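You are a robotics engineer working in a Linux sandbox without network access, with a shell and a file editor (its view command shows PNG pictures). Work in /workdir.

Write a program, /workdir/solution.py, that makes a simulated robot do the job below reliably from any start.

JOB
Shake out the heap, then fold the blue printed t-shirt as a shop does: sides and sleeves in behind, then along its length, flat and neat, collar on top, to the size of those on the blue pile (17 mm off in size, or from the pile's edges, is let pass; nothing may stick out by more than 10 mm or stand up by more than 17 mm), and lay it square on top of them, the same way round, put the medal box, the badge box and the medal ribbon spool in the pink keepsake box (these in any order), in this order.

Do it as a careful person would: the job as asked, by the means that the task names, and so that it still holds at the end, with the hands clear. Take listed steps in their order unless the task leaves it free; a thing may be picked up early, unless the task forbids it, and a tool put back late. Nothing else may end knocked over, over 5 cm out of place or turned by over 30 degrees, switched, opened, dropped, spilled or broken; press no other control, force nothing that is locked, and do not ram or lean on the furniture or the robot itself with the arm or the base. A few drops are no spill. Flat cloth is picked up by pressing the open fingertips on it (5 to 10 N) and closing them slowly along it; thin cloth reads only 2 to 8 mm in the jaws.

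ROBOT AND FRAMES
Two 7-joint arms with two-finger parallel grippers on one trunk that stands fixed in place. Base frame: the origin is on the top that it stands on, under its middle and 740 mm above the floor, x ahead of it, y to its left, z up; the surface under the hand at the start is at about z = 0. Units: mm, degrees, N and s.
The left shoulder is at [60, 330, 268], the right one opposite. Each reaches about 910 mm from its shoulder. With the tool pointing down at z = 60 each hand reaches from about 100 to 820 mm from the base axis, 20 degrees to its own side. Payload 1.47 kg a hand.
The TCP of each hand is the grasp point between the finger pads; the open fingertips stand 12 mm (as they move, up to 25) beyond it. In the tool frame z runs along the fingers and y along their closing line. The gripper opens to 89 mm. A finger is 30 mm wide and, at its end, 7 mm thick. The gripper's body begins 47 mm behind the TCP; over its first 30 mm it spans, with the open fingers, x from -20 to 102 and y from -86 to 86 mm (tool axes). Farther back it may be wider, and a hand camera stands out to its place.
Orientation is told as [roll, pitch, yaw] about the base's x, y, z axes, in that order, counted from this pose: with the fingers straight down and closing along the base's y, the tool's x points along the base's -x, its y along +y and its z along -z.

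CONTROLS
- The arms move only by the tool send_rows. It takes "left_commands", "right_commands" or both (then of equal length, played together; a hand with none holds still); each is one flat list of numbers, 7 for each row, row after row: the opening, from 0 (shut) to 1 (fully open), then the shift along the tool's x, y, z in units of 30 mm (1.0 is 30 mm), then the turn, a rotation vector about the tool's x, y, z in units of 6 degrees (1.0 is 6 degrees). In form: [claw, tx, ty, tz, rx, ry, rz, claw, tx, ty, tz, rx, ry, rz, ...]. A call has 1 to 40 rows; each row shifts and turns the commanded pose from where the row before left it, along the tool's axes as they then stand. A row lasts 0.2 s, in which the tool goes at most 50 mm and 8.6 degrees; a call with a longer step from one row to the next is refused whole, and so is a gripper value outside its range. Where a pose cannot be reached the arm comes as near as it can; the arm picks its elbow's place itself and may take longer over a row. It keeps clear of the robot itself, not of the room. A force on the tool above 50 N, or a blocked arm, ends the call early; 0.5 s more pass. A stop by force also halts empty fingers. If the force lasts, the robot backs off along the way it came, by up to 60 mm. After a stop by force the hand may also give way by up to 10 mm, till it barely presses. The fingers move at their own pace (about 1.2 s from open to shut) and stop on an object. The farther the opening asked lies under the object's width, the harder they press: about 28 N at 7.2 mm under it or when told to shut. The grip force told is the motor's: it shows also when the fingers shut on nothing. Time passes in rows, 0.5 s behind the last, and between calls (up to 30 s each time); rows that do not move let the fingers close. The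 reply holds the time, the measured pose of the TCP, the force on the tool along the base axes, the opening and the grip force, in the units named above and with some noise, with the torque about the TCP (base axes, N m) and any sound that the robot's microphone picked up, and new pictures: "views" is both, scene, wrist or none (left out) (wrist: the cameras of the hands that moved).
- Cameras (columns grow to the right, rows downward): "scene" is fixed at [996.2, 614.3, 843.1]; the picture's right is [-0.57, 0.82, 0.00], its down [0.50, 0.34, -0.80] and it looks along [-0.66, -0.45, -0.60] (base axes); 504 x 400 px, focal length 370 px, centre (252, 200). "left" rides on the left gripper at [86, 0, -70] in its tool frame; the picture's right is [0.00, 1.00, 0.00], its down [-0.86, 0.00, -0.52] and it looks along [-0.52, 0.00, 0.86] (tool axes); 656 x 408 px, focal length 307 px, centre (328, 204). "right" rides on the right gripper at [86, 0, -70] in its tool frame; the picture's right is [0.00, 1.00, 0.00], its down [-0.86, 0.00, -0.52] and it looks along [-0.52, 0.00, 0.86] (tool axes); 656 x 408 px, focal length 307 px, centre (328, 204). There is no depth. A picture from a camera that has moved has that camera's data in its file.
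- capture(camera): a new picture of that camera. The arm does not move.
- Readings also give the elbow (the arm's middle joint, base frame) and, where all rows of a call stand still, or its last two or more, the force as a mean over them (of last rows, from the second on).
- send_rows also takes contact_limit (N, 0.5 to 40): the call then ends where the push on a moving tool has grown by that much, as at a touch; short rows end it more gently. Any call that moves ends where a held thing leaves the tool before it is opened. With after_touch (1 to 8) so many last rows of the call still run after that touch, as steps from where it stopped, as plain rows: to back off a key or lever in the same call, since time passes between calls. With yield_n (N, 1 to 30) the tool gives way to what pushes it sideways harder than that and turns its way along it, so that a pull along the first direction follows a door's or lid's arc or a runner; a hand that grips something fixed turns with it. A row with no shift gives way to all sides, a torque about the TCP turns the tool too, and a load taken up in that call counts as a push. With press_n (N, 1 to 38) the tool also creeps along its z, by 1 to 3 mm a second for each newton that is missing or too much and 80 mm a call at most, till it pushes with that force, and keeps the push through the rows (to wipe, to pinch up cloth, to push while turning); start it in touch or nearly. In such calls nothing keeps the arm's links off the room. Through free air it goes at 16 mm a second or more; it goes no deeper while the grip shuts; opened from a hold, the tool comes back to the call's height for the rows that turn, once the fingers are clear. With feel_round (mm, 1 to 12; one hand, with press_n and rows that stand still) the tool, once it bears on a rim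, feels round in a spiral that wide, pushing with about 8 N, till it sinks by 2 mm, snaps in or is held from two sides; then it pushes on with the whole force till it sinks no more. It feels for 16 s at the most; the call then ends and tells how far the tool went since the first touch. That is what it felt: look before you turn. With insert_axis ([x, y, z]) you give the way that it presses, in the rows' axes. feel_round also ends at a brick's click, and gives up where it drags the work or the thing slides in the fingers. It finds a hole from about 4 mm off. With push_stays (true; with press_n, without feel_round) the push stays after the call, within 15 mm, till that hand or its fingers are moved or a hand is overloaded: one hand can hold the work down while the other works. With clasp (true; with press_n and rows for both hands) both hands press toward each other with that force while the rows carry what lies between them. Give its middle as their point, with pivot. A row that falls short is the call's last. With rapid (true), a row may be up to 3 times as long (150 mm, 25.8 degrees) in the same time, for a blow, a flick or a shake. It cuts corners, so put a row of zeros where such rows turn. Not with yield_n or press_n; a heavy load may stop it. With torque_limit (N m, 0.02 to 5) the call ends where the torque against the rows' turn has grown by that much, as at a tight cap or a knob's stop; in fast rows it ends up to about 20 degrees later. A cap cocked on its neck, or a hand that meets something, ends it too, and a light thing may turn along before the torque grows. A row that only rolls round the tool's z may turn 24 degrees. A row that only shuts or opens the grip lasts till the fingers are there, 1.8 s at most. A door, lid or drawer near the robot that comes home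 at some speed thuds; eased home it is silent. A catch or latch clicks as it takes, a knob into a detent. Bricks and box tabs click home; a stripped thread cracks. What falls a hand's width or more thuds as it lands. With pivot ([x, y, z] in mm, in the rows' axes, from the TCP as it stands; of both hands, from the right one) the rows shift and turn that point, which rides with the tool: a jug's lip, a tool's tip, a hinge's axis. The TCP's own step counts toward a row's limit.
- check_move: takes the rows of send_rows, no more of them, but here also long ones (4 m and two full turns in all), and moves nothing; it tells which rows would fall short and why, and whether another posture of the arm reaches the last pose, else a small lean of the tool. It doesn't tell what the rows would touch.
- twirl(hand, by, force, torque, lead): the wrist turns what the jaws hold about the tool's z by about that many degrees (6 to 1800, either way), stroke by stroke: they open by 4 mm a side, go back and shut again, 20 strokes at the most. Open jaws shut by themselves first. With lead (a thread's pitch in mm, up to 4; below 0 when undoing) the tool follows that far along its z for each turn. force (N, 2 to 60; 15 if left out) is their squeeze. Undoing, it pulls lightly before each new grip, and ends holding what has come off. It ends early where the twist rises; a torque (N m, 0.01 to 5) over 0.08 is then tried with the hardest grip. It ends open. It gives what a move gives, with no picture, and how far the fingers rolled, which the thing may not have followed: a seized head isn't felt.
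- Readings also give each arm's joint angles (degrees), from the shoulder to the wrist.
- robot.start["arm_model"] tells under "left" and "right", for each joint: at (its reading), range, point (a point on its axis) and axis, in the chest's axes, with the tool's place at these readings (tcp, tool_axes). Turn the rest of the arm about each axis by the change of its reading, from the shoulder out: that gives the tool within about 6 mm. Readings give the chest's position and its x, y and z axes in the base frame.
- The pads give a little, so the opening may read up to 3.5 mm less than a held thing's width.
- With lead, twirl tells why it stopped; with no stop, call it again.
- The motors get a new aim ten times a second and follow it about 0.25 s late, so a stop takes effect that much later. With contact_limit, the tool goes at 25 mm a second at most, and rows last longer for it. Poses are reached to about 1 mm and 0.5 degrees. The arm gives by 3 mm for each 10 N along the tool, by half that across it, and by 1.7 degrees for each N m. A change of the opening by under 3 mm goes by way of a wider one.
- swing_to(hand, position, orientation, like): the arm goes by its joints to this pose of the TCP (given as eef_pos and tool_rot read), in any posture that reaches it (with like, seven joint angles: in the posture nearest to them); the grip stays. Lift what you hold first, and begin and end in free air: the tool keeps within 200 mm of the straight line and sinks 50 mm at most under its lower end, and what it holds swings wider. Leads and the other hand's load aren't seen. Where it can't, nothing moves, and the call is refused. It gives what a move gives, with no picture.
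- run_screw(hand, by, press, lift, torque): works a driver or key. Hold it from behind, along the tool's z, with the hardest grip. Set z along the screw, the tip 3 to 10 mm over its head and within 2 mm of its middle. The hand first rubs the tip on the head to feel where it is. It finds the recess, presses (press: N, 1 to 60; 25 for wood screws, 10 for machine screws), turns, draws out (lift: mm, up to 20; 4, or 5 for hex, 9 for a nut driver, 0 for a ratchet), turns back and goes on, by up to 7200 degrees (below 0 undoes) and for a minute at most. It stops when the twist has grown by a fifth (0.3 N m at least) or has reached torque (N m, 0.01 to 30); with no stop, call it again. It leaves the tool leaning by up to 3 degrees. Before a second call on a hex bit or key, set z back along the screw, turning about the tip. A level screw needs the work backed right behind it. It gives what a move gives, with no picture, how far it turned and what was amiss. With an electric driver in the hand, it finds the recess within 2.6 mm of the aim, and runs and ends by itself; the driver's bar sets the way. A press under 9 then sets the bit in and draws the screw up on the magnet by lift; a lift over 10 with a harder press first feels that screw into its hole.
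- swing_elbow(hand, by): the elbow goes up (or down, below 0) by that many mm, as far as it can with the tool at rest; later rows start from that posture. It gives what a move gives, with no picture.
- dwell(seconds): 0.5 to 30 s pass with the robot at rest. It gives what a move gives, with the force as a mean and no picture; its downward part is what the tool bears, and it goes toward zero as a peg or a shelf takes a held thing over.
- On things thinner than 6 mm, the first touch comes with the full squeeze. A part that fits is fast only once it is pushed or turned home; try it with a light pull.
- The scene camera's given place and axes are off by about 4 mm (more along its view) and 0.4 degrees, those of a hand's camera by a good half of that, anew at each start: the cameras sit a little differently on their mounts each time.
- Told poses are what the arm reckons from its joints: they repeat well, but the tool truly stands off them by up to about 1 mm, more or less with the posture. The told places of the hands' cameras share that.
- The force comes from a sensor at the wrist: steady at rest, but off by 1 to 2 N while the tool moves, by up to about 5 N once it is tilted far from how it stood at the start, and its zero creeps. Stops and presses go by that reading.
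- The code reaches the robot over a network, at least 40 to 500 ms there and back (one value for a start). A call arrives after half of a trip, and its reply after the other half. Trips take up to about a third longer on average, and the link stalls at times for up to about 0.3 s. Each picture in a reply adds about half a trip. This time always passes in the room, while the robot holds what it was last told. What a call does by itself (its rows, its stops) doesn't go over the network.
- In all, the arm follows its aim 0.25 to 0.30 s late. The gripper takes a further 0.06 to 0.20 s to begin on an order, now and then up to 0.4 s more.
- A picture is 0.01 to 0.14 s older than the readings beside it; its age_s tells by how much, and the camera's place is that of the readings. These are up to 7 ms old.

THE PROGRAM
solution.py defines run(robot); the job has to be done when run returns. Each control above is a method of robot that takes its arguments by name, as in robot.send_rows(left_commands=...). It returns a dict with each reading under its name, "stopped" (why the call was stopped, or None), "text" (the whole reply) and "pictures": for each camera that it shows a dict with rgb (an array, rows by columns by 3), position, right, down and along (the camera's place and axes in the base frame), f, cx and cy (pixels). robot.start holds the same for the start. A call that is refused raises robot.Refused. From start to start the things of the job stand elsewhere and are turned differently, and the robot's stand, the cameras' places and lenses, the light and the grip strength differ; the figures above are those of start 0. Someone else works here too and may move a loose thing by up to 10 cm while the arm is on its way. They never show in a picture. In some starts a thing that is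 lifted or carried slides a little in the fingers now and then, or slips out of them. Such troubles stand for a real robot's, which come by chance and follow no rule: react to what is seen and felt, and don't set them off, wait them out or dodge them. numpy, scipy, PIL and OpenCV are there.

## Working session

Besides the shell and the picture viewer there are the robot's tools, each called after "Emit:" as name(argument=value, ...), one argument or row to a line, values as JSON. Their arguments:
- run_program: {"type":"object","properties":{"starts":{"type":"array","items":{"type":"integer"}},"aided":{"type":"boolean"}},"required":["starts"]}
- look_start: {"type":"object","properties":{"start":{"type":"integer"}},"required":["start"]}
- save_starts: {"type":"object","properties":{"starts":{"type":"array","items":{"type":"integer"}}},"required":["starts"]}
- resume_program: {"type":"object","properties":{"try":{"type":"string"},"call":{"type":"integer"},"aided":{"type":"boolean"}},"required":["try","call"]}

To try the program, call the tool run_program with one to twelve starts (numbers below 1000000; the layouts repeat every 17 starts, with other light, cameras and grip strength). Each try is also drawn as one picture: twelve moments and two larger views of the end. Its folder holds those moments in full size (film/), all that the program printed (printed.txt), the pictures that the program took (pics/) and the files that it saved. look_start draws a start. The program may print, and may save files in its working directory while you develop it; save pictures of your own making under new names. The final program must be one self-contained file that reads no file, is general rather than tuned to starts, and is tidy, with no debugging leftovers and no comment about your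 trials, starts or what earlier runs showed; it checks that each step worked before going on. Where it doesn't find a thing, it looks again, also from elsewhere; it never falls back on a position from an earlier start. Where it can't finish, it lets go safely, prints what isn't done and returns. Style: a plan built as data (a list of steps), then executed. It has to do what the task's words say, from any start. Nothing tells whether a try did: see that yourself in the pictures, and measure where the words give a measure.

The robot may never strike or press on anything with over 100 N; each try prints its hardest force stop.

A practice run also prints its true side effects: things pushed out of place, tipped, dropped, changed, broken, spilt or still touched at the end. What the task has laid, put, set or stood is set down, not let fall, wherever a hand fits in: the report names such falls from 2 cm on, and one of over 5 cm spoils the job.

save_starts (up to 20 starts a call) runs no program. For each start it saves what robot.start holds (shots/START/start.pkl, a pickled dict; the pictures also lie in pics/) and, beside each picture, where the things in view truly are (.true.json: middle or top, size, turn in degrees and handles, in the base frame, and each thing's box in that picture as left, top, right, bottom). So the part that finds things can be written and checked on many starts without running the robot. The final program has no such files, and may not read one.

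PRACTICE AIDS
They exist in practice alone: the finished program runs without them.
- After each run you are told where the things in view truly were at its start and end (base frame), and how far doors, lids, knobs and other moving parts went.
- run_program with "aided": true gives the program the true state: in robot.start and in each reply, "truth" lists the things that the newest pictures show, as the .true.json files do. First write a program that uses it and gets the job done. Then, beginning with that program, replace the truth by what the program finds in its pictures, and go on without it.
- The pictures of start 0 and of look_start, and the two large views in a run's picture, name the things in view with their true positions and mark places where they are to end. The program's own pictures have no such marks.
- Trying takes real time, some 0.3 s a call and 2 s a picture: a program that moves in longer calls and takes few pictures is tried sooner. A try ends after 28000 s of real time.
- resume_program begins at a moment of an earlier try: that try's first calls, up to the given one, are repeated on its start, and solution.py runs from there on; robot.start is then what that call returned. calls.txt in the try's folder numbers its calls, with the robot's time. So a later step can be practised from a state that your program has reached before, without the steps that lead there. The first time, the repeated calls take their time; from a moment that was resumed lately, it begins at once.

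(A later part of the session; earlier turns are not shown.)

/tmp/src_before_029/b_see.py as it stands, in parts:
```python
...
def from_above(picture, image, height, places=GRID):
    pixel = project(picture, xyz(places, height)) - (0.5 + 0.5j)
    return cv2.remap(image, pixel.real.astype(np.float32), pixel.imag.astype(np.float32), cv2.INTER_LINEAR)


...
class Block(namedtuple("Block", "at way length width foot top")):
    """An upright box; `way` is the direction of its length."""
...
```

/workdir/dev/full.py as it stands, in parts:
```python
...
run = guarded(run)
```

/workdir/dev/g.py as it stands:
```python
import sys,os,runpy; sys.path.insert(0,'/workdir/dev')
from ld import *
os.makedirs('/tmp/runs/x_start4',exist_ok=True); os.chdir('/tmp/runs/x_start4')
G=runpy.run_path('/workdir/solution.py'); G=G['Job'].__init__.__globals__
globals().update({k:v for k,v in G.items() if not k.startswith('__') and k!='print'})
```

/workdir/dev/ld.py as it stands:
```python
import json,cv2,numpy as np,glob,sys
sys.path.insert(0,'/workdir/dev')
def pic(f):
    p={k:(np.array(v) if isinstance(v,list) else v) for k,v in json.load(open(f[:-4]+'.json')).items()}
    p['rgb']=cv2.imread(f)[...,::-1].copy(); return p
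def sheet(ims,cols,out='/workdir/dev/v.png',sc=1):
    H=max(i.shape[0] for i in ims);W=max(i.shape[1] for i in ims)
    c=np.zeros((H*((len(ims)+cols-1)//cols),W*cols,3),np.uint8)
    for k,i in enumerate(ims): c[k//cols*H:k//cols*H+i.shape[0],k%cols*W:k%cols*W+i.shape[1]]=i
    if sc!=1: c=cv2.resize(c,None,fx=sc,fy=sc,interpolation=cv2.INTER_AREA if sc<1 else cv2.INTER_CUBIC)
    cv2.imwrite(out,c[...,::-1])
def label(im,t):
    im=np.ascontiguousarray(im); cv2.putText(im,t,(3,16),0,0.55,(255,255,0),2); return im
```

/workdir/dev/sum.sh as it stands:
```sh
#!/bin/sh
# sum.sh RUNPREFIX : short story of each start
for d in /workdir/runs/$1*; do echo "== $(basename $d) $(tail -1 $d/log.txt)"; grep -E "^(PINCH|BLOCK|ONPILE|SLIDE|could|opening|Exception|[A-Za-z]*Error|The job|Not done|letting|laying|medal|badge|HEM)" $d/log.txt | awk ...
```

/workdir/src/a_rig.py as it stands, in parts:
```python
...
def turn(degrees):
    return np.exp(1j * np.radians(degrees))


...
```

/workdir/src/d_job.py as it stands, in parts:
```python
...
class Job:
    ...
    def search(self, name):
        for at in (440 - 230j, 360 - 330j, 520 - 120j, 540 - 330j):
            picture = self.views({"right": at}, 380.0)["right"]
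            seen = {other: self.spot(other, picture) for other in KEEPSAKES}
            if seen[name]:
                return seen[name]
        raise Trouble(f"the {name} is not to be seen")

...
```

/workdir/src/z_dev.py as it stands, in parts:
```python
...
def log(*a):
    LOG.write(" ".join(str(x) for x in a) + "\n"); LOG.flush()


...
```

Emit:
run_program(
  starts=[307,309,310,311,312,313,314,315,316,317,319,320],
  aided=true,
)

```text
start 307: the program ran to its end; ended at 485 s after 176 calls; force stops 0; side effects: none; picture: runs/030_start307/film.png
truly, at the start (base frame, mm): blue printed t-shirt middle [453.0, 123.0, 37.0], its own corners (two of the hem, then the upper outer ends) [[460.0, 166.0, 1.0], [479.0, 116.0, 2.0], [455.0, 21.0, 1.0], [394.0, 162.0, 1.0]], the middle of its top edge [471.0, 81.0, 39.0], 19% lying open; medal box middle [408.0, -236.0, 19.0], turned 114.0 degrees; keepsake box top [471.0, -391.0, 4.0], turned 87.0 degrees; badge box middle [378.0, -170.0, 20.0], turned 114.0 degrees; medal ribbon spool middle [464.0, -171.0, 21.0], turned 114.0 degrees; keepsake board middle [424.0, -189.0, 4.0], turned 114.0 degrees; folded blue t-shirt middle [535.0, 414.0, 39.0], turned 82.0 degrees; folded blue t-shirt middle [532.0, 411.0, 18.0], turned 80.0 degrees; shirt board middle [531.0, 412.0, 4.0], turned 81.0 degrees; pink keepsake box middle [471.0, -391.0, 23.0], turned 87.0 degrees
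truly, at the end (base frame, mm): blue printed t-shirt middle [392.0, 77.0, 25.0], its own corners (two of the hem, then the upper outer ends) [[500.0, 10.0, 2.0], [554.0, 102.0, 2.0], [397.0, 106.0, 1.0], [415.0, 9.0, 9.0]], the middle of its top edge [361.0, 90.0, 30.0], 25% lying open; medal box middle [309.0, -409.0, 11.0], turned 90.0 degrees; keepsake box top [471.0, -391.0, 4.0], turned 87.0 degrees; badge box middle [332.0, -341.0, 12.0], turned 90.0 degrees; medal ribbon spool middle [619.0, -410.0, 13.0], turned 117.0 degrees

start 309: the program ran to its end; ended at 416 s after 164 calls; force stops 0; side effects: none; picture: runs/030_start309/film.png
truly, at the start (base frame, mm): blue printed t-shirt middle [487.0, 106.0, 37.0], its own corners (two of the hem, then the upper outer ends) [[480.0, 64.0, 1.0], [461.0, 114.0, 2.0], [485.0, 208.0, 1.0], [546.0, 67.0, 1.0]], the middle of its top edge [469.0, 148.0, 41.0], 19% lying open; medal box middle [490.0, -191.0, 19.0], turned 61.0 degrees; keepsake box top [538.0, -368.0, 4.0], turned 91.0 degrees; badge box middle [525.0, -128.0, 20.0], turned 61.0 degrees; medal ribbon spool middle [576.0, -197.0, 21.0], turned 61.0 degrees; keepsake board middle [537.0, -176.0, 4.0], turned 61.0 degrees; folded blue t-shirt middle [512.0, 456.0, 39.0], turned 88.0 degrees; folded blue t-shirt middle [509.0, 453.0, 18.0], turned 87.0 degrees; pink keepsake box middle [538.0, -368.0, 23.0], turned 91.0 degrees; shirt board middle [509.0, 454.0, 4.0], turned 88.0 degrees
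truly, at the end (base frame, mm): blue printed t-shirt middle [533.0, 458.0, 59.0], its own corners (two of the hem, then the upper outer ends) [[450.0, 438.0, 56.0], [439.0, 497.0, 54.0], [546.0, 425.0, 59.0], [506.0, 467.0, 63.0]], the middle of its top edge [412.0, 459.0, 51.0], 30% lying open; medal box middle [496.0, -377.0, 15.0], turned 90.0 degrees; keepsake box top [538.0, -368.0, 4.0], turned 91.0 degrees; badge box middle [579.0, -377.0, 16.0], turned 90.0 degrees; medal ribbon spool middle [536.0, -333.0, 17.0], turned -27.0 degrees; folded blue t-shirt middle [511.0, 456.0, 39.0], turned 88.0 degrees; folded blue t-shirt middle [509.0, 453.0, 18.0], turned 87.0 degrees; shirt board middle [508.0, 454.0, 4.0], turned 88.0 degrees; keepsake board middle [537.0, -176.0, 4.0], turned 61.0 degrees; pink keepsake box middle [538.0, -368.0, 23.0], turned 91.0 degrees

start 310: the program ran to its end; ended at 377 s after 142 calls; force stops 0; side effects: none; picture: runs/030_start310/film.png
truly, at the start (base frame, mm): blue printed t-shirt middle [475.0, 102.0, 33.0], its own corners (two of the hem, then the upper outer ends) [[555.0, 110.0, 2.0], [482.0, 93.0, 1.0], [429.0, 202.0, 1.0], [531.0, 32.0, 1.0]], the middle of its top edge [383.0, 126.0, 2.0], 20% lying open; medal box middle [486.0, -226.0, 19.0], turned 164.0 degrees; keepsake box top [536.0, -364.0, 4.0], turned 90.0 degrees; badge box middle [417.0, -206.0, 20.0], turned 164.0 degrees; medal ribbon spool middle [473.0, -141.0, 21.0], turned 164.0 degrees; keepsake board middle [461.0, -183.0, 4.0], turned 164.0 degrees
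truly, at the end (base frame, mm): blue printed t-shirt middle [400.0, 63.0, 4.0], its own corners (two of the hem, then the upper outer ends) [[612.0, 221.0, 2.0], [622.0, -92.0, 2.0], [302.0, -103.0, 3.0], [288.0, 297.0, 3.0]], the middle of its top edge [203.0, 58.0, 2.0], 95% lying open; medal box middle [314.0, -410.0, 11.0], turned 90.0 degrees; keepsake box top [536.0, -364.0, 4.0], turned 90.0 degrees; badge box middle [383.0, -409.0, 12.0], turned 90.0 degrees; medal ribbon spool middle [333.0, -340.0, 13.0], turned 165.0 degrees

start 311: the program ran to its end; ended at 525 s after 191 calls; force stops 0; side effects: none; picture: runs/030_start311/film.png
truly, at the start (base frame, mm): blue printed t-shirt middle [453.0, 123.0, 37.0], its own corners (two of the hem, then the upper outer ends) [[460.0, 166.0, 1.0], [479.0, 116.0, 2.0], [455.0, 21.0, 1.0], [394.0, 162.0, 1.0]], the middle of its top edge [471.0, 81.0, 39.0], 19% lying open; medal box middle [480.0, -211.0, 19.0], turned -178.0 degrees; keepsake box top [522.0, -357.0, 4.0], turned 108.0 degrees; badge box middle [408.0, -213.0, 20.0], turned -178.0 degrees; medal ribbon spool middle [441.0, -134.0, 21.0], turned -178.0 degrees; keepsake board middle [443.0, -178.0, 4.0], turned -178.0 degrees; pink keepsake box middle [522.0, -357.0, 23.0], turned 108.0 degrees
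truly, at the end (base frame, mm): blue printed t-shirt middle [536.0, 480.0, 60.0], its own corners (two of the hem, then the upper outer ends) [[442.0, 440.0, 57.0], [443.0, 495.0, 55.0], [518.0, 441.0, 58.0], [514.0, 495.0, 58.0]], the middle of its top edge [427.0, 459.0, 52.0], 28% lying open; medal box middle [485.0, -385.0, 15.0], turned -71.0 degrees; keepsake box top [522.0, -357.0, 4.0], turned 108.0 degrees; badge box middle [565.0, -356.0, 16.0], turned -71.0 degrees; medal ribbon spool middle [511.0, -328.0, 17.0], turned 108.0 degrees; folded blue t-shirt middle [521.0, 478.0, 39.0], turned 93.0 degrees; folded blue t-shirt middle [519.0, 474.0, 18.0], turned 92.0 degrees; keepsake board middle [443.0, -178.0, 4.0], turned -178.0 degrees; shirt board middle [519.0, 475.0, 4.0], turned 93.0 degrees; pink keepsake box middle [522.0, -357.0, 23.0], turned 108.0 degrees

start 312: the program ran to its end; ended at 463 s after 167 calls; force stops 0; side effects: none; picture: runs/030_start312/film.png
truly, at the start (base frame, mm): blue printed t-shirt middle [487.0, 106.0, 37.0], its own corners (two of the hem, then the upper outer ends) [[480.0, 64.0, 1.0], [461.0, 114.0, 2.0], [485.0, 208.0, 1.0], [546.0, 67.0, 1.0]], the middle of its top edge [469.0, 148.0, 41.0], 19% lying open; medal box middle [454.0, -211.0, 19.0], turned 147.0 degrees; keepsake box top [502.0, -391.0, 4.0], turned 88.0 degrees; badge box middle [393.0, -172.0, 20.0], turned 147.0 degrees; medal ribbon spool middle [466.0, -126.0, 21.0], turned 147.0 degrees; keepsake board middle [442.0, -163.0, 4.0], turned 147.0 degrees; folded blue t-shirt middle [524.0, 399.0, 39.0], turned 78.0 degrees; folded blue t-shirt middle [521.0, 397.0, 18.0], turned 77.0 degrees; shirt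 board middle [520.0, 398.0, 4.0], turned 77.0 degrees; pink keepsake box middle [502.0, -391.0, 23.0], turned 88.0 degrees
truly, at the end (base frame, mm): blue printed t-shirt middle [404.0, 78.0, 24.0], its own corners (two of the hem, then the upper outer ends) [[476.0, 24.0, 2.0], [522.0, 74.0, 2.0], [429.0, 134.0, 7.0], [379.0, 43.0, 1.0]], the middle of its top edge [350.0, 64.0, 15.0], 26% lying open; medal box middle [311.0, -410.0, 11.0], turned 90.0 degrees; keepsake box top [502.0, -391.0, 4.0], turned 88.0 degrees; badge box middle [360.0, -360.0, 12.0], turned 90.0 degrees; medal ribbon spool middle [648.0, -409.0, 13.0], turned 148.0 degrees

start 313: the program ran to its end; ended at 426 s after 175 calls; force stops 0; side effects: none; picture: runs/030_start313/film.png
truly, at the start (base frame, mm): blue printed t-shirt middle [487.0, 106.0, 37.0], its own corners (two of the hem, then the upper outer ends) [[480.0, 64.0, 1.0], [461.0, 114.0, 2.0], [485.0, 208.0, 1.0], [546.0, 67.0, 1.0]], the middle of its top edge [469.0, 148.0, 41.0], 19% lying open; medal box middle [395.0, -196.0, 19.0], turned 78.0 degrees; keepsake box top [530.0, -376.0, 4.0], turned 91.0 degrees; badge box middle [409.0, -125.0, 20.0], turned 78.0 degrees; medal ribbon spool middle [478.0, -176.0, 21.0], turned 78.0 degrees; keepsake board middle [435.0, -167.0, 4.0], turned 78.0 degrees; pink keepsake box middle [530.0, -376.0, 23.0], turned 91.0 degrees
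truly, at the end (base frame, mm): blue printed t-shirt middle [523.0, 448.0, 60.0], its own corners (two of the hem, then the upper outer ends) [[448.0, 374.0, 60.0], [433.0, 461.0, 56.0], [529.0, 416.0, 66.0], [484.0, 465.0, 55.0]], the middle of its top edge [415.0, 404.0, 52.0], 29% lying open; medal box middle [489.0, -389.0, 15.0], turned 1.0 degrees; keepsake box top [530.0, -376.0, 4.0], turned 91.0 degrees; badge box middle [572.0, -386.0, 16.0], turned 91.0 degrees; medal ribbon spool middle [528.0, -342.0, 17.0], turned -6.0 degrees; folded blue t-shirt middle [506.0, 436.0, 39.0], turned 110.0 degrees; folded blue t-shirt middle [505.0, 433.0, 18.0], turned 109.0 degrees; keepsake board middle [435.0, -167.0, 4.0], turned 78.0 degrees; shirt board middle [504.0, 434.0, 4.0], turned 110.0 degrees; pink keepsake box middle [530.0, -376.0, 23.0], turned 91.0 degrees

start 314: the program ran to its end; ended at 559 s after 202 calls; force stops 0; side effects: none; picture: runs/030_start314/film.png
truly, at the start (base frame, mm): blue printed t-shirt middle [475.0, 102.0, 33.0], its own corners (two of the hem, then the upper outer ends) [[555.0, 110.0, 2.0], [482.0, 93.0, 1.0], [429.0, 202.0, 1.0], [531.0, 32.0, 1.0]], the middle of its top edge [383.0, 126.0, 2.0], 20% lying open; medal box middle [499.0, -158.0, 19.0], turned -168.0 degrees; keepsake box top [548.0, -352.0, 4.0], turned 101.0 degrees; badge box middle [429.0, -173.0, 20.0], turned -168.0 degrees; medal ribbon spool middle [448.0, -89.0, 21.0], turned -168.0 degrees; keepsake board middle [457.0, -132.0, 4.0], turned -168.0 degrees; pink keepsake box middle [548.0, -352.0, 23.0], turned 101.0 degrees; folded blue t-shirt middle [485.0, 494.0, 39.0], turned 98.0 degrees; folded blue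 t-shirt middle [483.0, 490.0, 18.0], turned 97.0 degrees; shirt board middle [482.0, 491.0, 4.0], turned 97.0 degrees
truly, at the end (base frame, mm): blue printed t-shirt middle [496.0, 495.0, 60.0], its own corners (two of the hem, then the upper outer ends) [[416.0, 404.0, 64.0], [403.0, 530.0, 57.0], [492.0, 497.0, 58.0], [480.0, 539.0, 59.0]], the middle of its top edge [387.0, 489.0, 51.0], 29% lying open; medal box middle [509.0, -375.0, 15.0], turned -79.0 degrees; keepsake box top [548.0, -352.0, 4.0], turned 101.0 degrees; badge box middle [591.0, -357.0, 16.0], turned -79.0 degrees; medal ribbon spool middle [542.0, -320.0, 17.0], turned 111.0 degrees; folded blue t-shirt middle [484.0, 493.0, 39.0], turned 98.0 degrees; folded blue t-shirt middle [482.0, 490.0, 18.0], turned 97.0 degrees; shirt board middle [482.0, 491.0, 4.0], turned 97.0 degrees; keepsake board middle [456.0, -133.0, 4.0], turned -168.0 degrees; pink keepsake box middle [548.0, -352.0, 23.0], turned 101.0 degrees

start 315: the program ran to its end; ended at 584 s after 205 calls; force stops 0; side effects: none; picture: runs/030_start315/film.png
truly, at the start (base frame, mm): blue printed t-shirt middle [487.0, 106.0, 37.0], its own corners (two of the hem, then the upper outer ends) [[480.0, 64.0, 1.0], [461.0, 114.0, 2.0], [485.0, 208.0, 1.0], [546.0, 67.0, 1.0]], the middle of its top edge [469.0, 148.0, 41.0], 19% lying open; medal box middle [464.0, -120.0, 19.0], turned 38.0 degrees; keepsake box top [496.0, -318.0, 4.0], turned 97.0 degrees; badge box middle [520.0, -76.0, 20.0], turned 38.0 degrees; medal ribbon spool middle [541.0, -159.0, 21.0], turned 38.0 degrees; folded blue t-shirt middle [504.0, 452.0, 39.0], turned 64.0 degrees; folded blue t-shirt middle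 [500.0, 450.0, 18.0], turned 63.0 degrees; shirt board middle [499.0, 452.0, 4.0], turned 64.0 degrees; pink keepsake box middle [496.0, -318.0, 23.0], turned 97.0 degrees
truly, at the end (base frame, mm): blue printed t-shirt middle [512.0, 449.0, 61.0], its own corners (two of the hem, then the upper outer ends) [[400.0, 441.0, 61.0], [461.0, 545.0, 63.0], [494.0, 420.0, 71.0], [452.0, 410.0, 59.0]], the middle of its top edge [409.0, 490.0, 51.0], 28% lying open; medal box middle [456.0, -336.0, 15.0], turned 97.0 degrees; keepsake box top [496.0, -318.0, 4.0], turned 97.0 degrees; badge box middle [540.0, -324.0, 16.0], turned 97.0 degrees; medal ribbon spool middle [495.0, -281.0, 17.0], turned -44.0 degrees; folded blue t-shirt middle [503.0, 453.0, 39.0], turned 64.0 degrees; folded blue t-shirt middle [500.0, 451.0, 18.0], turned 63.0 degrees; pink keepsake box middle [496.0, -318.0, 23.0], turned 97.0 degrees; shirt board middle [499.0, 452.0, 4.0], turned 64.0 degrees; keepsake board middle [513.0, -125.0, 4.0], turned 38.0 degrees

start 316: the program ran to its end; ended at 469 s after 171 calls; force stops 0; side effects: none; picture: runs/030_start316/film.png
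truly, at the start (base frame, mm): blue printed t-shirt middle [475.0, 102.0, 33.0], its own corners (two of the hem, then the upper outer ends) [[555.0, 110.0, 2.0], [482.0, 93.0, 1.0], [429.0, 202.0, 1.0], [531.0, 32.0, 1.0]], the middle of its top edge [383.0, 126.0, 2.0], 20% lying open; medal box middle [496.0, -179.0, 19.0], turned 75.0 degrees; keepsake box top [585.0, -384.0, 4.0], turned 102.0 degrees; badge box middle [515.0, -109.0, 20.0], turned 75.0 degrees; medal ribbon spool middle [581.0, -165.0, 21.0], turned 75.0 degrees; folded blue t-shirt middle [495.0, 401.0, 39.0], turned 82.0 degrees; folded blue t-shirt middle [492.0, 398.0, 18.0], turned 81.0 degrees; shirt board middle [491.0, 399.0, 4.0], turned 81.0 degrees; pink keepsake box middle [585.0, -384.0, 23.0], turned 102.0 degrees
truly, at the end (base frame, mm): blue printed t-shirt middle [398.0, 94.0, 27.0], its own corners (two of the hem, then the upper outer ends) [[453.0, 51.0, 1.0], [540.0, 102.0, 2.0], [401.0, 136.0, 1.0], [376.0, 124.0, 20.0]], the middle of its top edge [357.0, 100.0, 3.0], 23% lying open; medal box middle [310.0, -410.0, 11.0], turned 90.0 degrees; keepsake box top [585.0, -384.0, 4.0], turned 102.0 degrees; badge box middle [382.0, -410.0, 12.0], turned 90.0 degrees; medal ribbon spool middle [330.0, -341.0, 13.0], turned 75.0 degrees

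start 317: the program ran to its end; ended at 543 s after 209 calls; force stops 0; side effects: none; picture: runs/030_start317/film.png
truly, at the start (base frame, mm): blue printed t-shirt middle [475.0, 102.0, 33.0], its own corners (two of the hem, then the upper outer ends) [[555.0, 110.0, 2.0], [482.0, 93.0, 1.0], [429.0, 202.0, 1.0], [531.0, 32.0, 1.0]], the middle of its top edge [383.0, 126.0, 2.0], 20% lying open; medal box middle [403.0, -223.0, 19.0], turned 161.0 degrees; keepsake box top [503.0, -375.0, 4.0], turned 88.0 degrees; badge box middle [334.0, -200.0, 20.0], turned 161.0 degrees; medal ribbon spool middle [393.0, -138.0, 21.0], turned 161.0 degrees; folded blue t-shirt middle [477.0, 399.0, 39.0], turned 85.0 degrees; folded blue t-shirt middle [474.0, 396.0, 18.0], turned 84.0 degrees; shirt board middle [473.0, 397.0, 4.0], turned 84.0 degrees; keepsake board middle [379.0, -180.0, 4.0], turned 161.0 degrees; pink keepsake box middle [503.0, -375.0, 23.0], turned 88.0 degrees
truly, at the end (base frame, mm): blue printed t-shirt middle [379.0, 87.0, 22.0], its own corners (two of the hem, then the upper outer ends) [[515.0, 39.0, 4.0], [492.0, 127.0, 7.0], [314.0, 66.0, 25.0], [375.0, 44.0, 1.0]], the middle of its top edge [339.0, 114.0, 3.0], 26% lying open; medal box middle [313.0, -410.0, 11.0], turned 90.0 degrees; keepsake box top [503.0, -375.0, 4.0], turned 88.0 degrees; badge box middle [352.0, -351.0, 12.0], turned 90.0 degrees; medal ribbon spool middle [653.0, -409.0, 13.0], turned 157.0 degrees

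start 319: the program ran to its end; ended at 383 s after 153 calls; force stops 0; side effects: none; picture: runs/030_start319/film.png
truly, at the start (base frame, mm): blue printed t-shirt middle [475.0, 102.0, 33.0], its own corners (two of the hem, then the upper outer ends) [[555.0, 110.0, 2.0], [482.0, 93.0, 1.0], [429.0, 202.0, 1.0], [531.0, 32.0, 1.0]], the middle of its top edge [383.0, 126.0, 2.0], 20% lying open; medal box middle [417.0, -193.0, 19.0], turned 65.0 degrees; keepsake box top [521.0, -379.0, 4.0], turned 67.0 degrees; badge box middle [447.0, -128.0, 20.0], turned 65.0 degrees; medal ribbon spool middle [503.0, -194.0, 21.0], turned 65.0 degrees; keepsake board middle [463.0, -175.0, 4.0], turned 65.0 degrees; folded blue t-shirt middle [516.0, 442.0, 39.0], turned 81.0 degrees; folded blue t-shirt middle [513.0, 439.0, 18.0], turned 79.0 degrees; pink keepsake box middle [521.0, -379.0, 23.0], turned 67.0 degrees; shirt board middle [512.0, 440.0, 4.0], turned 80.0 degrees
truly, at the end (base frame, mm): blue printed t-shirt middle [386.0, 96.0, 28.0], its own corners (two of the hem, then the upper outer ends) [[479.0, 14.0, 9.0], [459.0, 122.0, 1.0], [320.0, 72.0, 25.0], [371.0, 77.0, 1.0]], the middle of its top edge [363.0, 103.0, 3.0], 24% lying open; medal box middle [306.0, -410.0, 11.0], turned 90.0 degrees; keepsake box top [521.0, -379.0, 4.0], turned 67.0 degrees; badge box middle [368.0, -369.0, 12.0], turned 90.0 degrees; medal ribbon spool middle [325.0, -311.0, 13.0], turned 62.0 degrees

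start 320: the program ran to its end; ended at 537 s after 187 calls; force stops 0; side effects: none; picture: runs/030_start320/film.png
truly, at the start (base frame, mm): blue printed t-shirt middle [453.0, 123.0, 37.0], its own corners (two of the hem, then the upper outer ends) [[460.0, 166.0, 1.0], [479.0, 116.0, 2.0], [455.0, 21.0, 1.0], [394.0, 162.0, 1.0]], the middle of its top edge [471.0, 81.0, 39.0], 19% lying open; medal box middle [444.0, -233.0, 19.0], turned 148.0 degrees; keepsake box top [571.0, -384.0, 4.0], turned 77.0 degrees; badge box middle [383.0, -195.0, 20.0], turned 148.0 degrees; medal ribbon spool middle [454.0, -148.0, 21.0], turned 148.0 degrees; keepsake board middle [431.0, -185.0, 4.0], turned 148.0 degrees
truly, at the end (base frame, mm): blue printed t-shirt middle [539.0, 475.0, 61.0], its own corners (two of the hem, then the upper outer ends) [[426.0, 447.0, 57.0], [466.0, 553.0, 59.0], [515.0, 500.0, 54.0], [518.0, 464.0, 59.0]], the middle of its top edge [437.0, 507.0, 51.0], 28% lying open; medal box middle [527.0, -391.0, 15.0], turned 78.0 degrees; keepsake box top [572.0, -384.0, 4.0], turned 78.0 degrees; badge box middle [610.0, -408.0, 16.0], turned 78.0 degrees; medal ribbon spool middle [576.0, -354.0, 17.0], turned -133.0 degrees; folded blue t-shirt middle [525.0, 483.0, 39.0], turned 80.0 degrees; folded blue t-shirt middle [523.0, 480.0, 18.0], turned 78.0 degrees; keepsake board middle [431.0, -185.0, 4.0], turned 148.0 degrees; shirt board middle [522.0, 481.0, 4.0], turned 79.0 degrees
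```

```bash
cd /workdir; sh dev/sum.sh 030 | sed 's/hang_fr/hf/g; s/hang_by/hb/g; s/draw_as/da/g; s/fold_si/fs/g'; grep -h BARE runs/030*/log.txt | tr '\n' ' '
```

```text
== 030_start307 END t 485.1 wall 5592
medal ribbon spool: the medal ribbon spool is not well in the jaws
hb hb hf hf hf da da fs fs [427x179+10] fold_le [229x180+3] slide [233x182+4] H63 H75 take_co 
  121 ends [-97,118] L 215 sides [-92,94] W 186 letters [5,-8] 3 peak [100,58] 51 med 32 TRUE along [-83,114] across [-88,96] top 33 neck [-93,6]
slide 
  128 ends [-104,115] L 219 sides [-90,91] W 181 letters [-2,1] 4 peak [95,-66] 41 med 30 TRUE along [-112,111] across [-90,97] top 33 neck [-101,7]
slide 
  138 ends [-105,114] L 219 sides [-91,96] W 188 letters [-3,0] 4 peak [98,59] 56 med 28 TRUE along [-118,112] across [-95,97] top 27 neck [-103,1]
  145 ends [-104,114] L 219 sides [-91,94] W 185 letters [-2,-1] 4 peak [100,58] 56 med 27 TRUE along [-117,112] across [-94,96] top 28 neck [-103,1]
  151 ends [-104,114] L 218 sides [-91,95] W 186 letters [-2,0] 4 peak [98,56] 53 med 27 TRUE along [-117,112] across [-94,97] top 28 neck [-103,1]
  157 ends [-104,115] L 219 sides [-86,94] W 180 letters [-2,0] 4 peak [99,61] 55 med 27 TRUE along [-117,112] across [-94,97] top 28 neck [-102,2]
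could not have it lie flat and square on the pile: it is 219 by 180 mm, 55 mm high, turned by 4 degrees and up to 11 mm off the pile's edges
  164 ends [-104,115] L 219 sides [-94,94] W 188 letters [-2,1] 4 peak [96,-48] 37 med 27 TRUE along [-117,112] across [-94,97] top 28 neck [-102,2]
take_of 
  173 nothing: the shirt does not lie print up on the pile raised 0
Exception: wall budget used up
== 030_start309 END t 415.6 wall 4288
hb hb hf da da da fs fs [432x179+9] fold_le [223x186+2] H65 H61 take_co 
  101 ends [-92,124] L 216 sides [-91,91] W 182 letters [21,3] 6 peak [41,-29] 46 med 34 TRUE along [-83,119] across [-96,103] top 43 neck [-87,7]
slide 
  108 ends [-104,111] L 216 sides [-90,102] W 192 letters [1,7] 3 peak [58,-44] 45 med 34 TRUE along [-105,110] across [-96,104] top 34 neck [-102,8]
slide 
  118 ends [-111,111] L 222 sides [-96,104] W 200 letters [0,3] 5 peak [18,81] 40 med 32 TRUE along [-110,114] across [-94,103] top 29 neck [-106,2]
  124 ends [-109,111] L 220 sides [-95,96] W 191 letters [0,4] 6 peak [79,-49] 40 med 30 TRUE along [-110,114] across [-93,105] top 27 neck [-106,3]
  130 ends [-109,112] L 221 sides [-99,101] W 200 letters [2,2] 7 peak [78,59] 36 med 30 TRUE along [-90,114] across [-96,104] top 25 neck [-105,1]
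  136 ends [-106,114] L 219 sides [-95,96] W 191 letters [3,4] 6 peak [86,-64] 36 med 32 TRUE along [-90,114] across [-95,105] top 24 neck [-105,2]
The job is done.
== 030_start310 END t 376.6 wall 4189
medal ribbon spool: the medal ribbon spool is not well in the jaws
hb hb hf da da hf da da da hf da da da hf da da da 
could not shake the shirt out and lay it flat: the shirt would not lie flat
Exception: wall budget used up
== 030_start311 END t 524.5 wall 5234
medal ribbon spool: the medal ribbon spool is not well in the jaws
hb hb hf hf 
opening the shirt out: stopped in row 3 (left hand): the held thing left the tool; the commanded pose is now the measured one
hf hf da da fs fs [430x181+8] fold_le [224x184+7] slide [229x182+5] H51 H47 take_co 
  128 ends [-93,118] L 211 sides [-86,94] W 179 letters [15,-4] 6 peak [14,42] 43 med 34 TRUE along [-82,124] across [-89,102] top 36 neck [-78,-9]
slide 
  134 ends [-104,110] L 214 sides [-86,96] W 182 letters [3,-1] 5 peak [78,82] 43 med 32 TRUE along [-99,117] across [-91,101] top 32 neck [-95,-9]
slide 
  144 ends [-108,109] L 217 sides [-94,96] W 189 letters [-2,-2] 6 peak [85,-68] 33 med 28 TRUE along [-104,119] across [-96,101] top 27 neck [-100,-11]
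  151 ends [-108,110] L 218 sides [-94,96] W 191 letters [0,-5] 6 peak [91,-54] 35 med 28 TRUE along [-103,119] across [-98,100] top 25 neck [-97,-13]
  157 ends [-108,110] L 218 sides [-97,95] W 192 letters [1,-6] 7 peak [78,86] 33 med 28 TRUE along [-98,119] across [-99,100] top 25 neck [-96,-14]
  164 ends [-106,111] L 217 sides [-89,96] W 185 letters [3,-4] 6 peak [-8,30] 35 med 28 TRUE along [-95,113] across [-97,101] top 25 neck [-96,-11]
The job is done.
== 030_start312 END t 463.1 wall 5369
hb hb hf hf hf da da fs fs [432x189+7] fold_le [230x194+5] H45 H53 take_co 
  113 ends [-90,112] L 202 sides [-89,94] W 182 letters [13,3] 5 peak [61,36] 50 med 34 TRUE along [-83,122] across [-94,92] top 42 neck [-87,1]
slide 
  120 ends [-101,106] L 207 sides [-89,94] W 182 letters [1,7] 3 peak [56,36] 48 med 32 TRUE along [-94,117] across [-95,91] top 39 neck [-94,3]
slide 
  130 ends [-103,108] L 211 sides [-91,96] W 188 letters [-1,6] 3 peak [62,38] 34 med 26 TRUE along [-97,117] across [-97,92] top 27 neck [-98,1]
  136 ends [-101,110] L 211 sides [-91,96] W 188 letters [1,7] 2 peak [50,-65] 35 med 27 TRUE along [-96,118] across [-98,92] top 27 neck [-96,2]
  142 ends [-101,110] L 211 sides [-92,95] W 188 letters [2,5] 3 peak [38,35] 33 med 27 TRUE along [-96,111] across [-100,91] top 24 neck [-96,1]
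  148 ends [-101,110] L 211 sides [-91,95] W 186 letters [2,6] 3 peak [36,34] 33 med 27 TRUE along [-96,118] across [-101,91] top 25 neck [-96,1]
could not have it lie flat and square on the pile: it is 211 by 186 mm, 33 mm high, turned by 3 degrees and up to 13 mm off the pile's edges
  155 ends [-100,111] L 211 sides [-92,95] W 188 letters [2,5] 3 peak [4,-32] 32 med 26 TRUE along [-96,118] across [-101,91] top 25 neck [-96,1]
take_of 
  164 nothing: the shirt does not lie print up on the pile raised 0
Exception: wall budget used up
== 030_start313 END t 425.9 wall 4480
medal ribbon spool: the medal ribbon spool has left the jaws
hb hb hf hf hf da da fs fs [430x182+6] fold_le [231x184+3] H41 H45 take_co 
  113 ends [-91,120] L 211 sides [-91,98] W 189 letters [15,6] 5 peak [35,-26] 45 med 38 TRUE along [-83,126] across [-89,101] top 37 neck [-82,-1]
slide 
  119 ends [-103,111] L 214 sides [-91,94] W 186 letters [-1,8] 4 peak [80,68] 42 med 33 TRUE along [-89,117] across [-96,101] top 33 neck [-94,0]
slide 
  129 ends [-104,113] L 217 sides [-92,100] W 192 letters [-2,4] 4 peak [51,58] 39 med 30 TRUE along [-97,116] across [-96,99] top 27 neck [-98,-1]
  136 ends [-103,113] L 216 sides [-92,100] W 192 letters [-1,5] 4 peak [46,-32] 37 med 30 TRUE along [-95,116] across [-96,99] top 27 neck [-98,0]
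  142 ends [-106,113] L 219 sides [-94,96] W 190 letters [-1,3] 4 peak [91,-38] 36 med 28 TRUE along [-96,116] across [-96,99] top 26 neck [-98,-1]
  148 ends [-103,115] L 218 sides [-94,98] W 191 letters [1,2] 4 peak [51,52] 35 med 28 TRUE along [-96,114] across [-97,99] top 25 neck [-97,-2]
The job is done.
== 030_start314 END t 559.1 wall 5642
hb hb hf hf hf hb hb hf hf da da da fs fs [426x177+16] fold_le [234x189+4] H49 H79 take_co 
  150 ends [-98,114] L 211 sides [-91,92] W 184 letters [7,9] 0 peak [-16,-46] 42 med 28 TRUE along [-83,120] across [-103,90] top 42 neck [-83,20]
slide 
  157 ends [-103,109] L 212 sides [-92,89] W 181 letters [-1,8] 0 peak [75,-39] 36 med 28 TRUE along [-93,117] across [-106,88] top 35 neck [-92,19]
slide 
  167 ends [-109,107] L 216 sides [-99,90] W 189 letters [-5,6] -1 peak [-9,-1] 33 med 24 TRUE along [-98,116] across [-112,84] top 30 neck [-96,11]
  173 ends [-110,108] L 218 sides [-99,89] W 188 letters [-5,6] -1 peak [-4,-4] 30 med 24 TRUE along [-98,116] across [-112,84] top 28 neck [-96,10]
The job is done.
== 030_start315 END t 583.9 wall 5380
hb hb hf hf hf da da fs fs [431x188+11] fold_le [234x182+5] H83 H55 take_co 
  116 ends [-95,116] L 211 sides [-88,95] W 182 letters [7,-6] 4 peak [-62,51] 52 med 33 TRUE along [-95,122] across [-80,101] top 54 neck [-87,-11]
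slide 
  122 ends [-108,103] L 212 sides [-81,95] W 176 letters [-6,-2] 2 peak [20,-21] 45 med 33 TRUE along [-113,107] across [-83,98] top 36 neck [-101,-5]
  130 ends [-110,102] L 213 sides [-86,98] W 184 letters [-8,-2] 2 peak [-1,-34] 36 med 30 TRUE along [-111,106] across [-90,97] top 29 neck [-103,-6]
  136 ends [-110,104] L 214 sides [-84,96] W 180 letters [-8,-2] 2 peak [8,-32] 38 med 30 TRUE along [-111,106] across [-91,97] top 29 neck [-101,-6]
  142 ends [-110,101] L 211 sides [-85,96] W 181 letters [-8,-2] 2 peak [-12,-28] 36 med 28 TRUE along [-111,106] across [-92,96] top 29 neck [-101,-6]
  147 ends [-110,102] L 213 sides [-84,96] W 180 letters [-8,-2] 2 peak [5,-31] 37 med 30 TRUE along [-112,106] across [-92,96] top 29 neck [-103,-6]
medal ribbon spool: the medal ribbon spool does not stay where it is seen
medal ribbon spool: the medal ribbon spool does not stay where it is seen
medal ribbon spool: the medal ribbon spool does not stay where it is seen
The job is done.
== 030_start316 END t 468.3 wall 5630
hb hb hf hf hf da da fs fs [419x165+12] fold_le [227x172+9] slide [231x170+11] H59 H55 take_co 
  119 ends [-87,118] L 205 sides [-90,86] W 176 letters [15,-5] 3 peak [-40,-50] 56 med 36 TRUE along [-71,118] across [-81,92] top 54 neck [-67,-6]
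slide 
  125 ends [-100,110] L 210 sides [-88,84] W 171 letters [2,7] 1 peak [76,19] 48 med 34 TRUE along [-89,107] across [-91,82] top 44 neck [-87,-8]
slide 
  135 ends [-105,109] L 214 sides [-84,86] W 170 letters [-1,5] 3 peak [62,32] 41 med 32 TRUE along [-86,116] across [-82,83] top 34 neck [-101,-7]
  141 ends [-102,110] L 212 sides [-90,88] W 178 letters [2,8] 1 peak [91,-59] 40 med 32 TRUE along [-86,117] across [-81,84] top 34 neck [-99,-5]
  147 ends [-106,111] L 218 sides [-91,88] W 178 letters [3,6] 2 peak [-89,-55] 39 med 30 TRUE along [-84,117] across [-82,83] top 35 neck [-98,-8]
  153 ends [-100,111] L 211 sides [-90,88] W 178 letters [2,4] 1 peak [59,44] 39 med 30 TRUE along [-90,116] across [-85,83] top 29 neck [-100,-6]
could not have it lie flat and square on the pile: it is 211 by 178 mm, 39 mm high, turned by 1 degrees and up to 15 mm off the pile's edges
  159 ends [-105,111] L 216 sides [-89,88] W 176 letters [2,-5] 2 peak [59,55] 39 med 30 TRUE along [-90,116] across [-85,83] top 29 neck [-100,-6]
take_of 
  168 nothing: the shirt does not lie print up on the pile raised 0
Exception: wall budget used up
== 030_start317 END t 542.9 wall 4847
could not stand the medal ribbon spool out of the shirt's way: the medal ribbon spool would not be moved
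medal ribbon spool: the medal ribbon spool does not stay where it is seen
hb hb hf hf da da fs fs [432x183+8] fold_le [225x186+3] H49 H45 take_co 
  158 ends [-89,99] L 189 sides [-90,96] W 186 letters [19,-2] 1 peak [66,-25] 51 med 30 TRUE along [-75,106] across [-93,94] top 47 neck [-75,0]
slide 
  164 ends [-101,99] L 199 sides [-91,94] W 185 letters [5,-2] 1 peak [38,79] 47 med 30 TRUE along [-82,98] across [-95,89] top 41 neck [-87,1]
slide 
  173 ends [-101,99] L 200 sides [-92,98] W 190 letters [4,-2] 1 peak [42,49] 41 med 26 TRUE along [-86,107] across [-96,90] top 35 neck [-92,2]
  179 ends [-101,100] L 201 sides [-91,101] W 192 letters [6,1] 1 peak [61,-39] 39 med 26 TRUE along [-85,108] across [-96,92] top 34 neck [-91,5]
  185 ends [-101,99] L 199 sides [-94,96] W 189 letters [8,-3] 1 peak [32,38] 38 med 24 TRUE along [-85,110] across [-97,91] top 33 neck [-90,1]
  191 ends [-100,100] L 200 sides [-92,99] W 191 letters [8,-1] 1 peak [32,40] 38 med 24 TRUE along [-84,111] across [-96,92] top 32 neck [-89,3]
could not have it lie flat and square on the pile: it is 200 by 191 mm, 38 mm high, turned by 1 degrees and up to 14 mm off the pile's edges
  197 ends [-99,99] L 199 sides [-92,98] W 190 letters [8,-1] 1 peak [34,39] 38 med 26 TRUE along [-84,111] across [-96,92] top 32 neck [-89,3]
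take_of 
  206 nothing: the shirt does not lie print up on the pile raised 0
Exception: wall budget used up
== 030_start319 END t 382.8 wall 4883
medal ribbon spool: the medal ribbon spool is not well in the jaws
hb hb hf da da fs fs [425x185+11] fold_le [225x190+3] H41 H47 take_co 
  98 ends [-89,98] L 187 sides [-98,95] W 192 letters [21,-1] -3 peak [54,-35] 56 med 39 TRUE along [-70,106] across [-101,94] top 50 neck [-81,3]
slide 
  105 ends [-99,93] L 192 sides [-100,92] W 192 letters [5,-4] 1 peak [65,-9] 56 med 38 TRUE along [-83,101] across [-104,95] top 45 neck [-94,-2]
slide 
  115 ends [-103,94] L 197 sides [-101,96] W 198 letters [2,-3] 0 peak [80,41] 49 med 33 TRUE along [-91,106] across [-101,89] top 37 neck [-97,-1]
  122 ends [-102,99] L 201 sides [-100,95] W 195 letters [5,-1] -1 peak [46,50] 45 med 34 TRUE along [-90,107] across [-100,97] top 33 neck [-98,0]
  128 ends [-103,101] L 204 sides [-100,98] W 198 letters [6,0] 0 peak [60,50] 44 med 33 TRUE along [-90,107] across [-100,98] top 33 neck [-97,1]
  134 ends [-101,101] L 202 sides [-100,98] W 198 letters [7,1] -1 peak [54,49] 43 med 33 TRUE along [-91,108] across [-100,98] top 32 neck [-96,3]
could not have it lie flat and square on the pile: it is 202 by 198 mm, 43 mm high, turned by 1 degrees and up to 13 mm off the pile's edges
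  141 ends [-101,100] L 201 sides [-99,99] W 198 letters [7,1] -1 peak [52,49] 44 med 33 TRUE along [-91,108] across [-100,98] top 32 neck [-96,3]
take_of 
  150 nothing: the shirt does not lie print up on the pile raised 0
Exception: wall budget used up
== 030_start320 END t 536.8 wall 5459
hb hb hf hf da da hf da da fs fs [435x172+15] fold_le [227x177+3] slide [229x181+3] H75 H57 take_co 
  126 ends [-98,114] L 213 sides [-94,86] W 181 letters [4,-5] -2 peak [-14,-38] 56 med 36 TRUE along [-74,121] across [-97,102] top 51 neck [-34,15]
slide 
  132 ends [-99,114] L 214 sides [-92,86] W 178 letters [3,-4] -1 peak [-51,55] 50 med 36 TRUE along [-75,120] across [-99,102] top 46 neck [-43,14]
slide 
  141 ends [-103,116] L 219 sides [-95,86] W 181 letters [-1,-7] -3 peak [-46,-41] 44 med 30 TRUE along [-78,120] across [-100,103] top 39 neck [-67,10]
  147 ends [-104,116] L 219 sides [-94,88] W 181 letters [-2,-8] -3 peak [9,-2] 42 med 30 TRUE along [-79,120] across [-100,102] top 33 neck [-79,5]
  153 ends [-104,116] L 220 sides [-98,85] W 182 letters [-2,-9] -3 peak [-85,-31] 40 med 28 TRUE along [-79,120] across [-101,102] top 34 neck [-83,5]
  159 ends [-106,116] L 221 sides [-98,86] W 184 letters [-3,-10] -3 peak [18,-5] 39 med 28 TRUE along [-79,119] across [-101,102] top 32 neck [-92,12]
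The job is done.
BARE -1.5 0 BARE 3.0 0 BARE 3.0 0 BARE 0.0 0 BARE 0.0 0 BARE 1.5 36 BARE -6.0 0 BARE 0.0 0 BARE 0.0 0 BARE -6.0 0 BARE 1.5 0 BARE -3.0 0 
```

```bash
cd /workdir/dev; cat > t17.py <<'EOF'
"""t17.py COLS K run... : K-th stereo look (after laying), textured at swept heights, with the truth"""
from g import *
import re
def looks(d):
    L=open(f'/workdir/runs/{d}/log.txt').read()
    st=re.findall(r'ONPILE call (\d+) (.*)\nSTEREO (\d+) \[(-?\d+),(-?\d+)\] (-?\d+)',L)
    F=sorted(glob.glob(f'/workdir/runs/{d}/pics/*_left.png')); P=[pic(f) for f in F]
    pairs=[(P[k],P[k+1]) for k in range(len(F)-1) if 400<P[k]['position'][2]<425 and 400<P[k+1]['position'][2]<425 and abs(P[k]['position'][1]-P[k+1]['position'][1]-140)<6]
    bare=pairs.pop(0) if 'BARE' in L else None; out=[]
    for (n,t,_,x,y,h),p in zip(st,pairs):
        m=re.search(r'TRUE along (\S+) across (\S+) top (\S+) neck (\S+)',t)
        if 'nothing' not in t: out.append((p,Block(complex(int(x),int(y)),turn(int(h)),229,189,15,50),[eval(g) for g in m.groups()] if m else None))
    return bare,out
if __name__=='__main__':
  ims=[]
  for d in sys.argv[3:]:
    bare,out=looks(d)
    for K in sys.argv[2].split(','):
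      P,pile,T=out[int(K) if K!='b' else 0]; P=bare if K=='b' else P
      own=np.arange(-150,150,.8)[:,None]+1j*np.arange(-130,130,.8)
      hh=np.interp(own.real,(-110,-60,90,115),(54,68,74,64)) if K!='b' else 50.
      v=[from_above(p,p['rgb'],hh,pile.at+pile.way*own) for p in P]
      im=np.where((own.imag>0)[...,None],v[0],v[1]); im=np.ascontiguousarray(np.uint8(np.clip(im*1.25,0,255)))
      px=lambda z:(int((z.imag+130)/.8),int((z.real+150)/.8))
      cv2.rectangle(im,px(-114.5-94.5j),px(114.5+94.5j),(255,255,0),1)
      if T and K!='b': cv2.rectangle(im,px(complex(T[0][0],T[1][0])),px(complex(T[0][1],T[1][1])),(255,0,0),1); cv2.circle(im,px(complex(*T[3])),3,(255,0,0),-1)
      ims.append(label(im,f"{d[9:]} {K} top {T[2] if T else ''}"))
  sheet(ims,int(sys.argv[1]))
EOF
python3 t17.py 4 -1 030_start307 030_start309 030_start311 030_start312 030_start313 030_start314 030_start315 030_start316 030_start317 030_start319 030_start320
```

```text
(no output)
```

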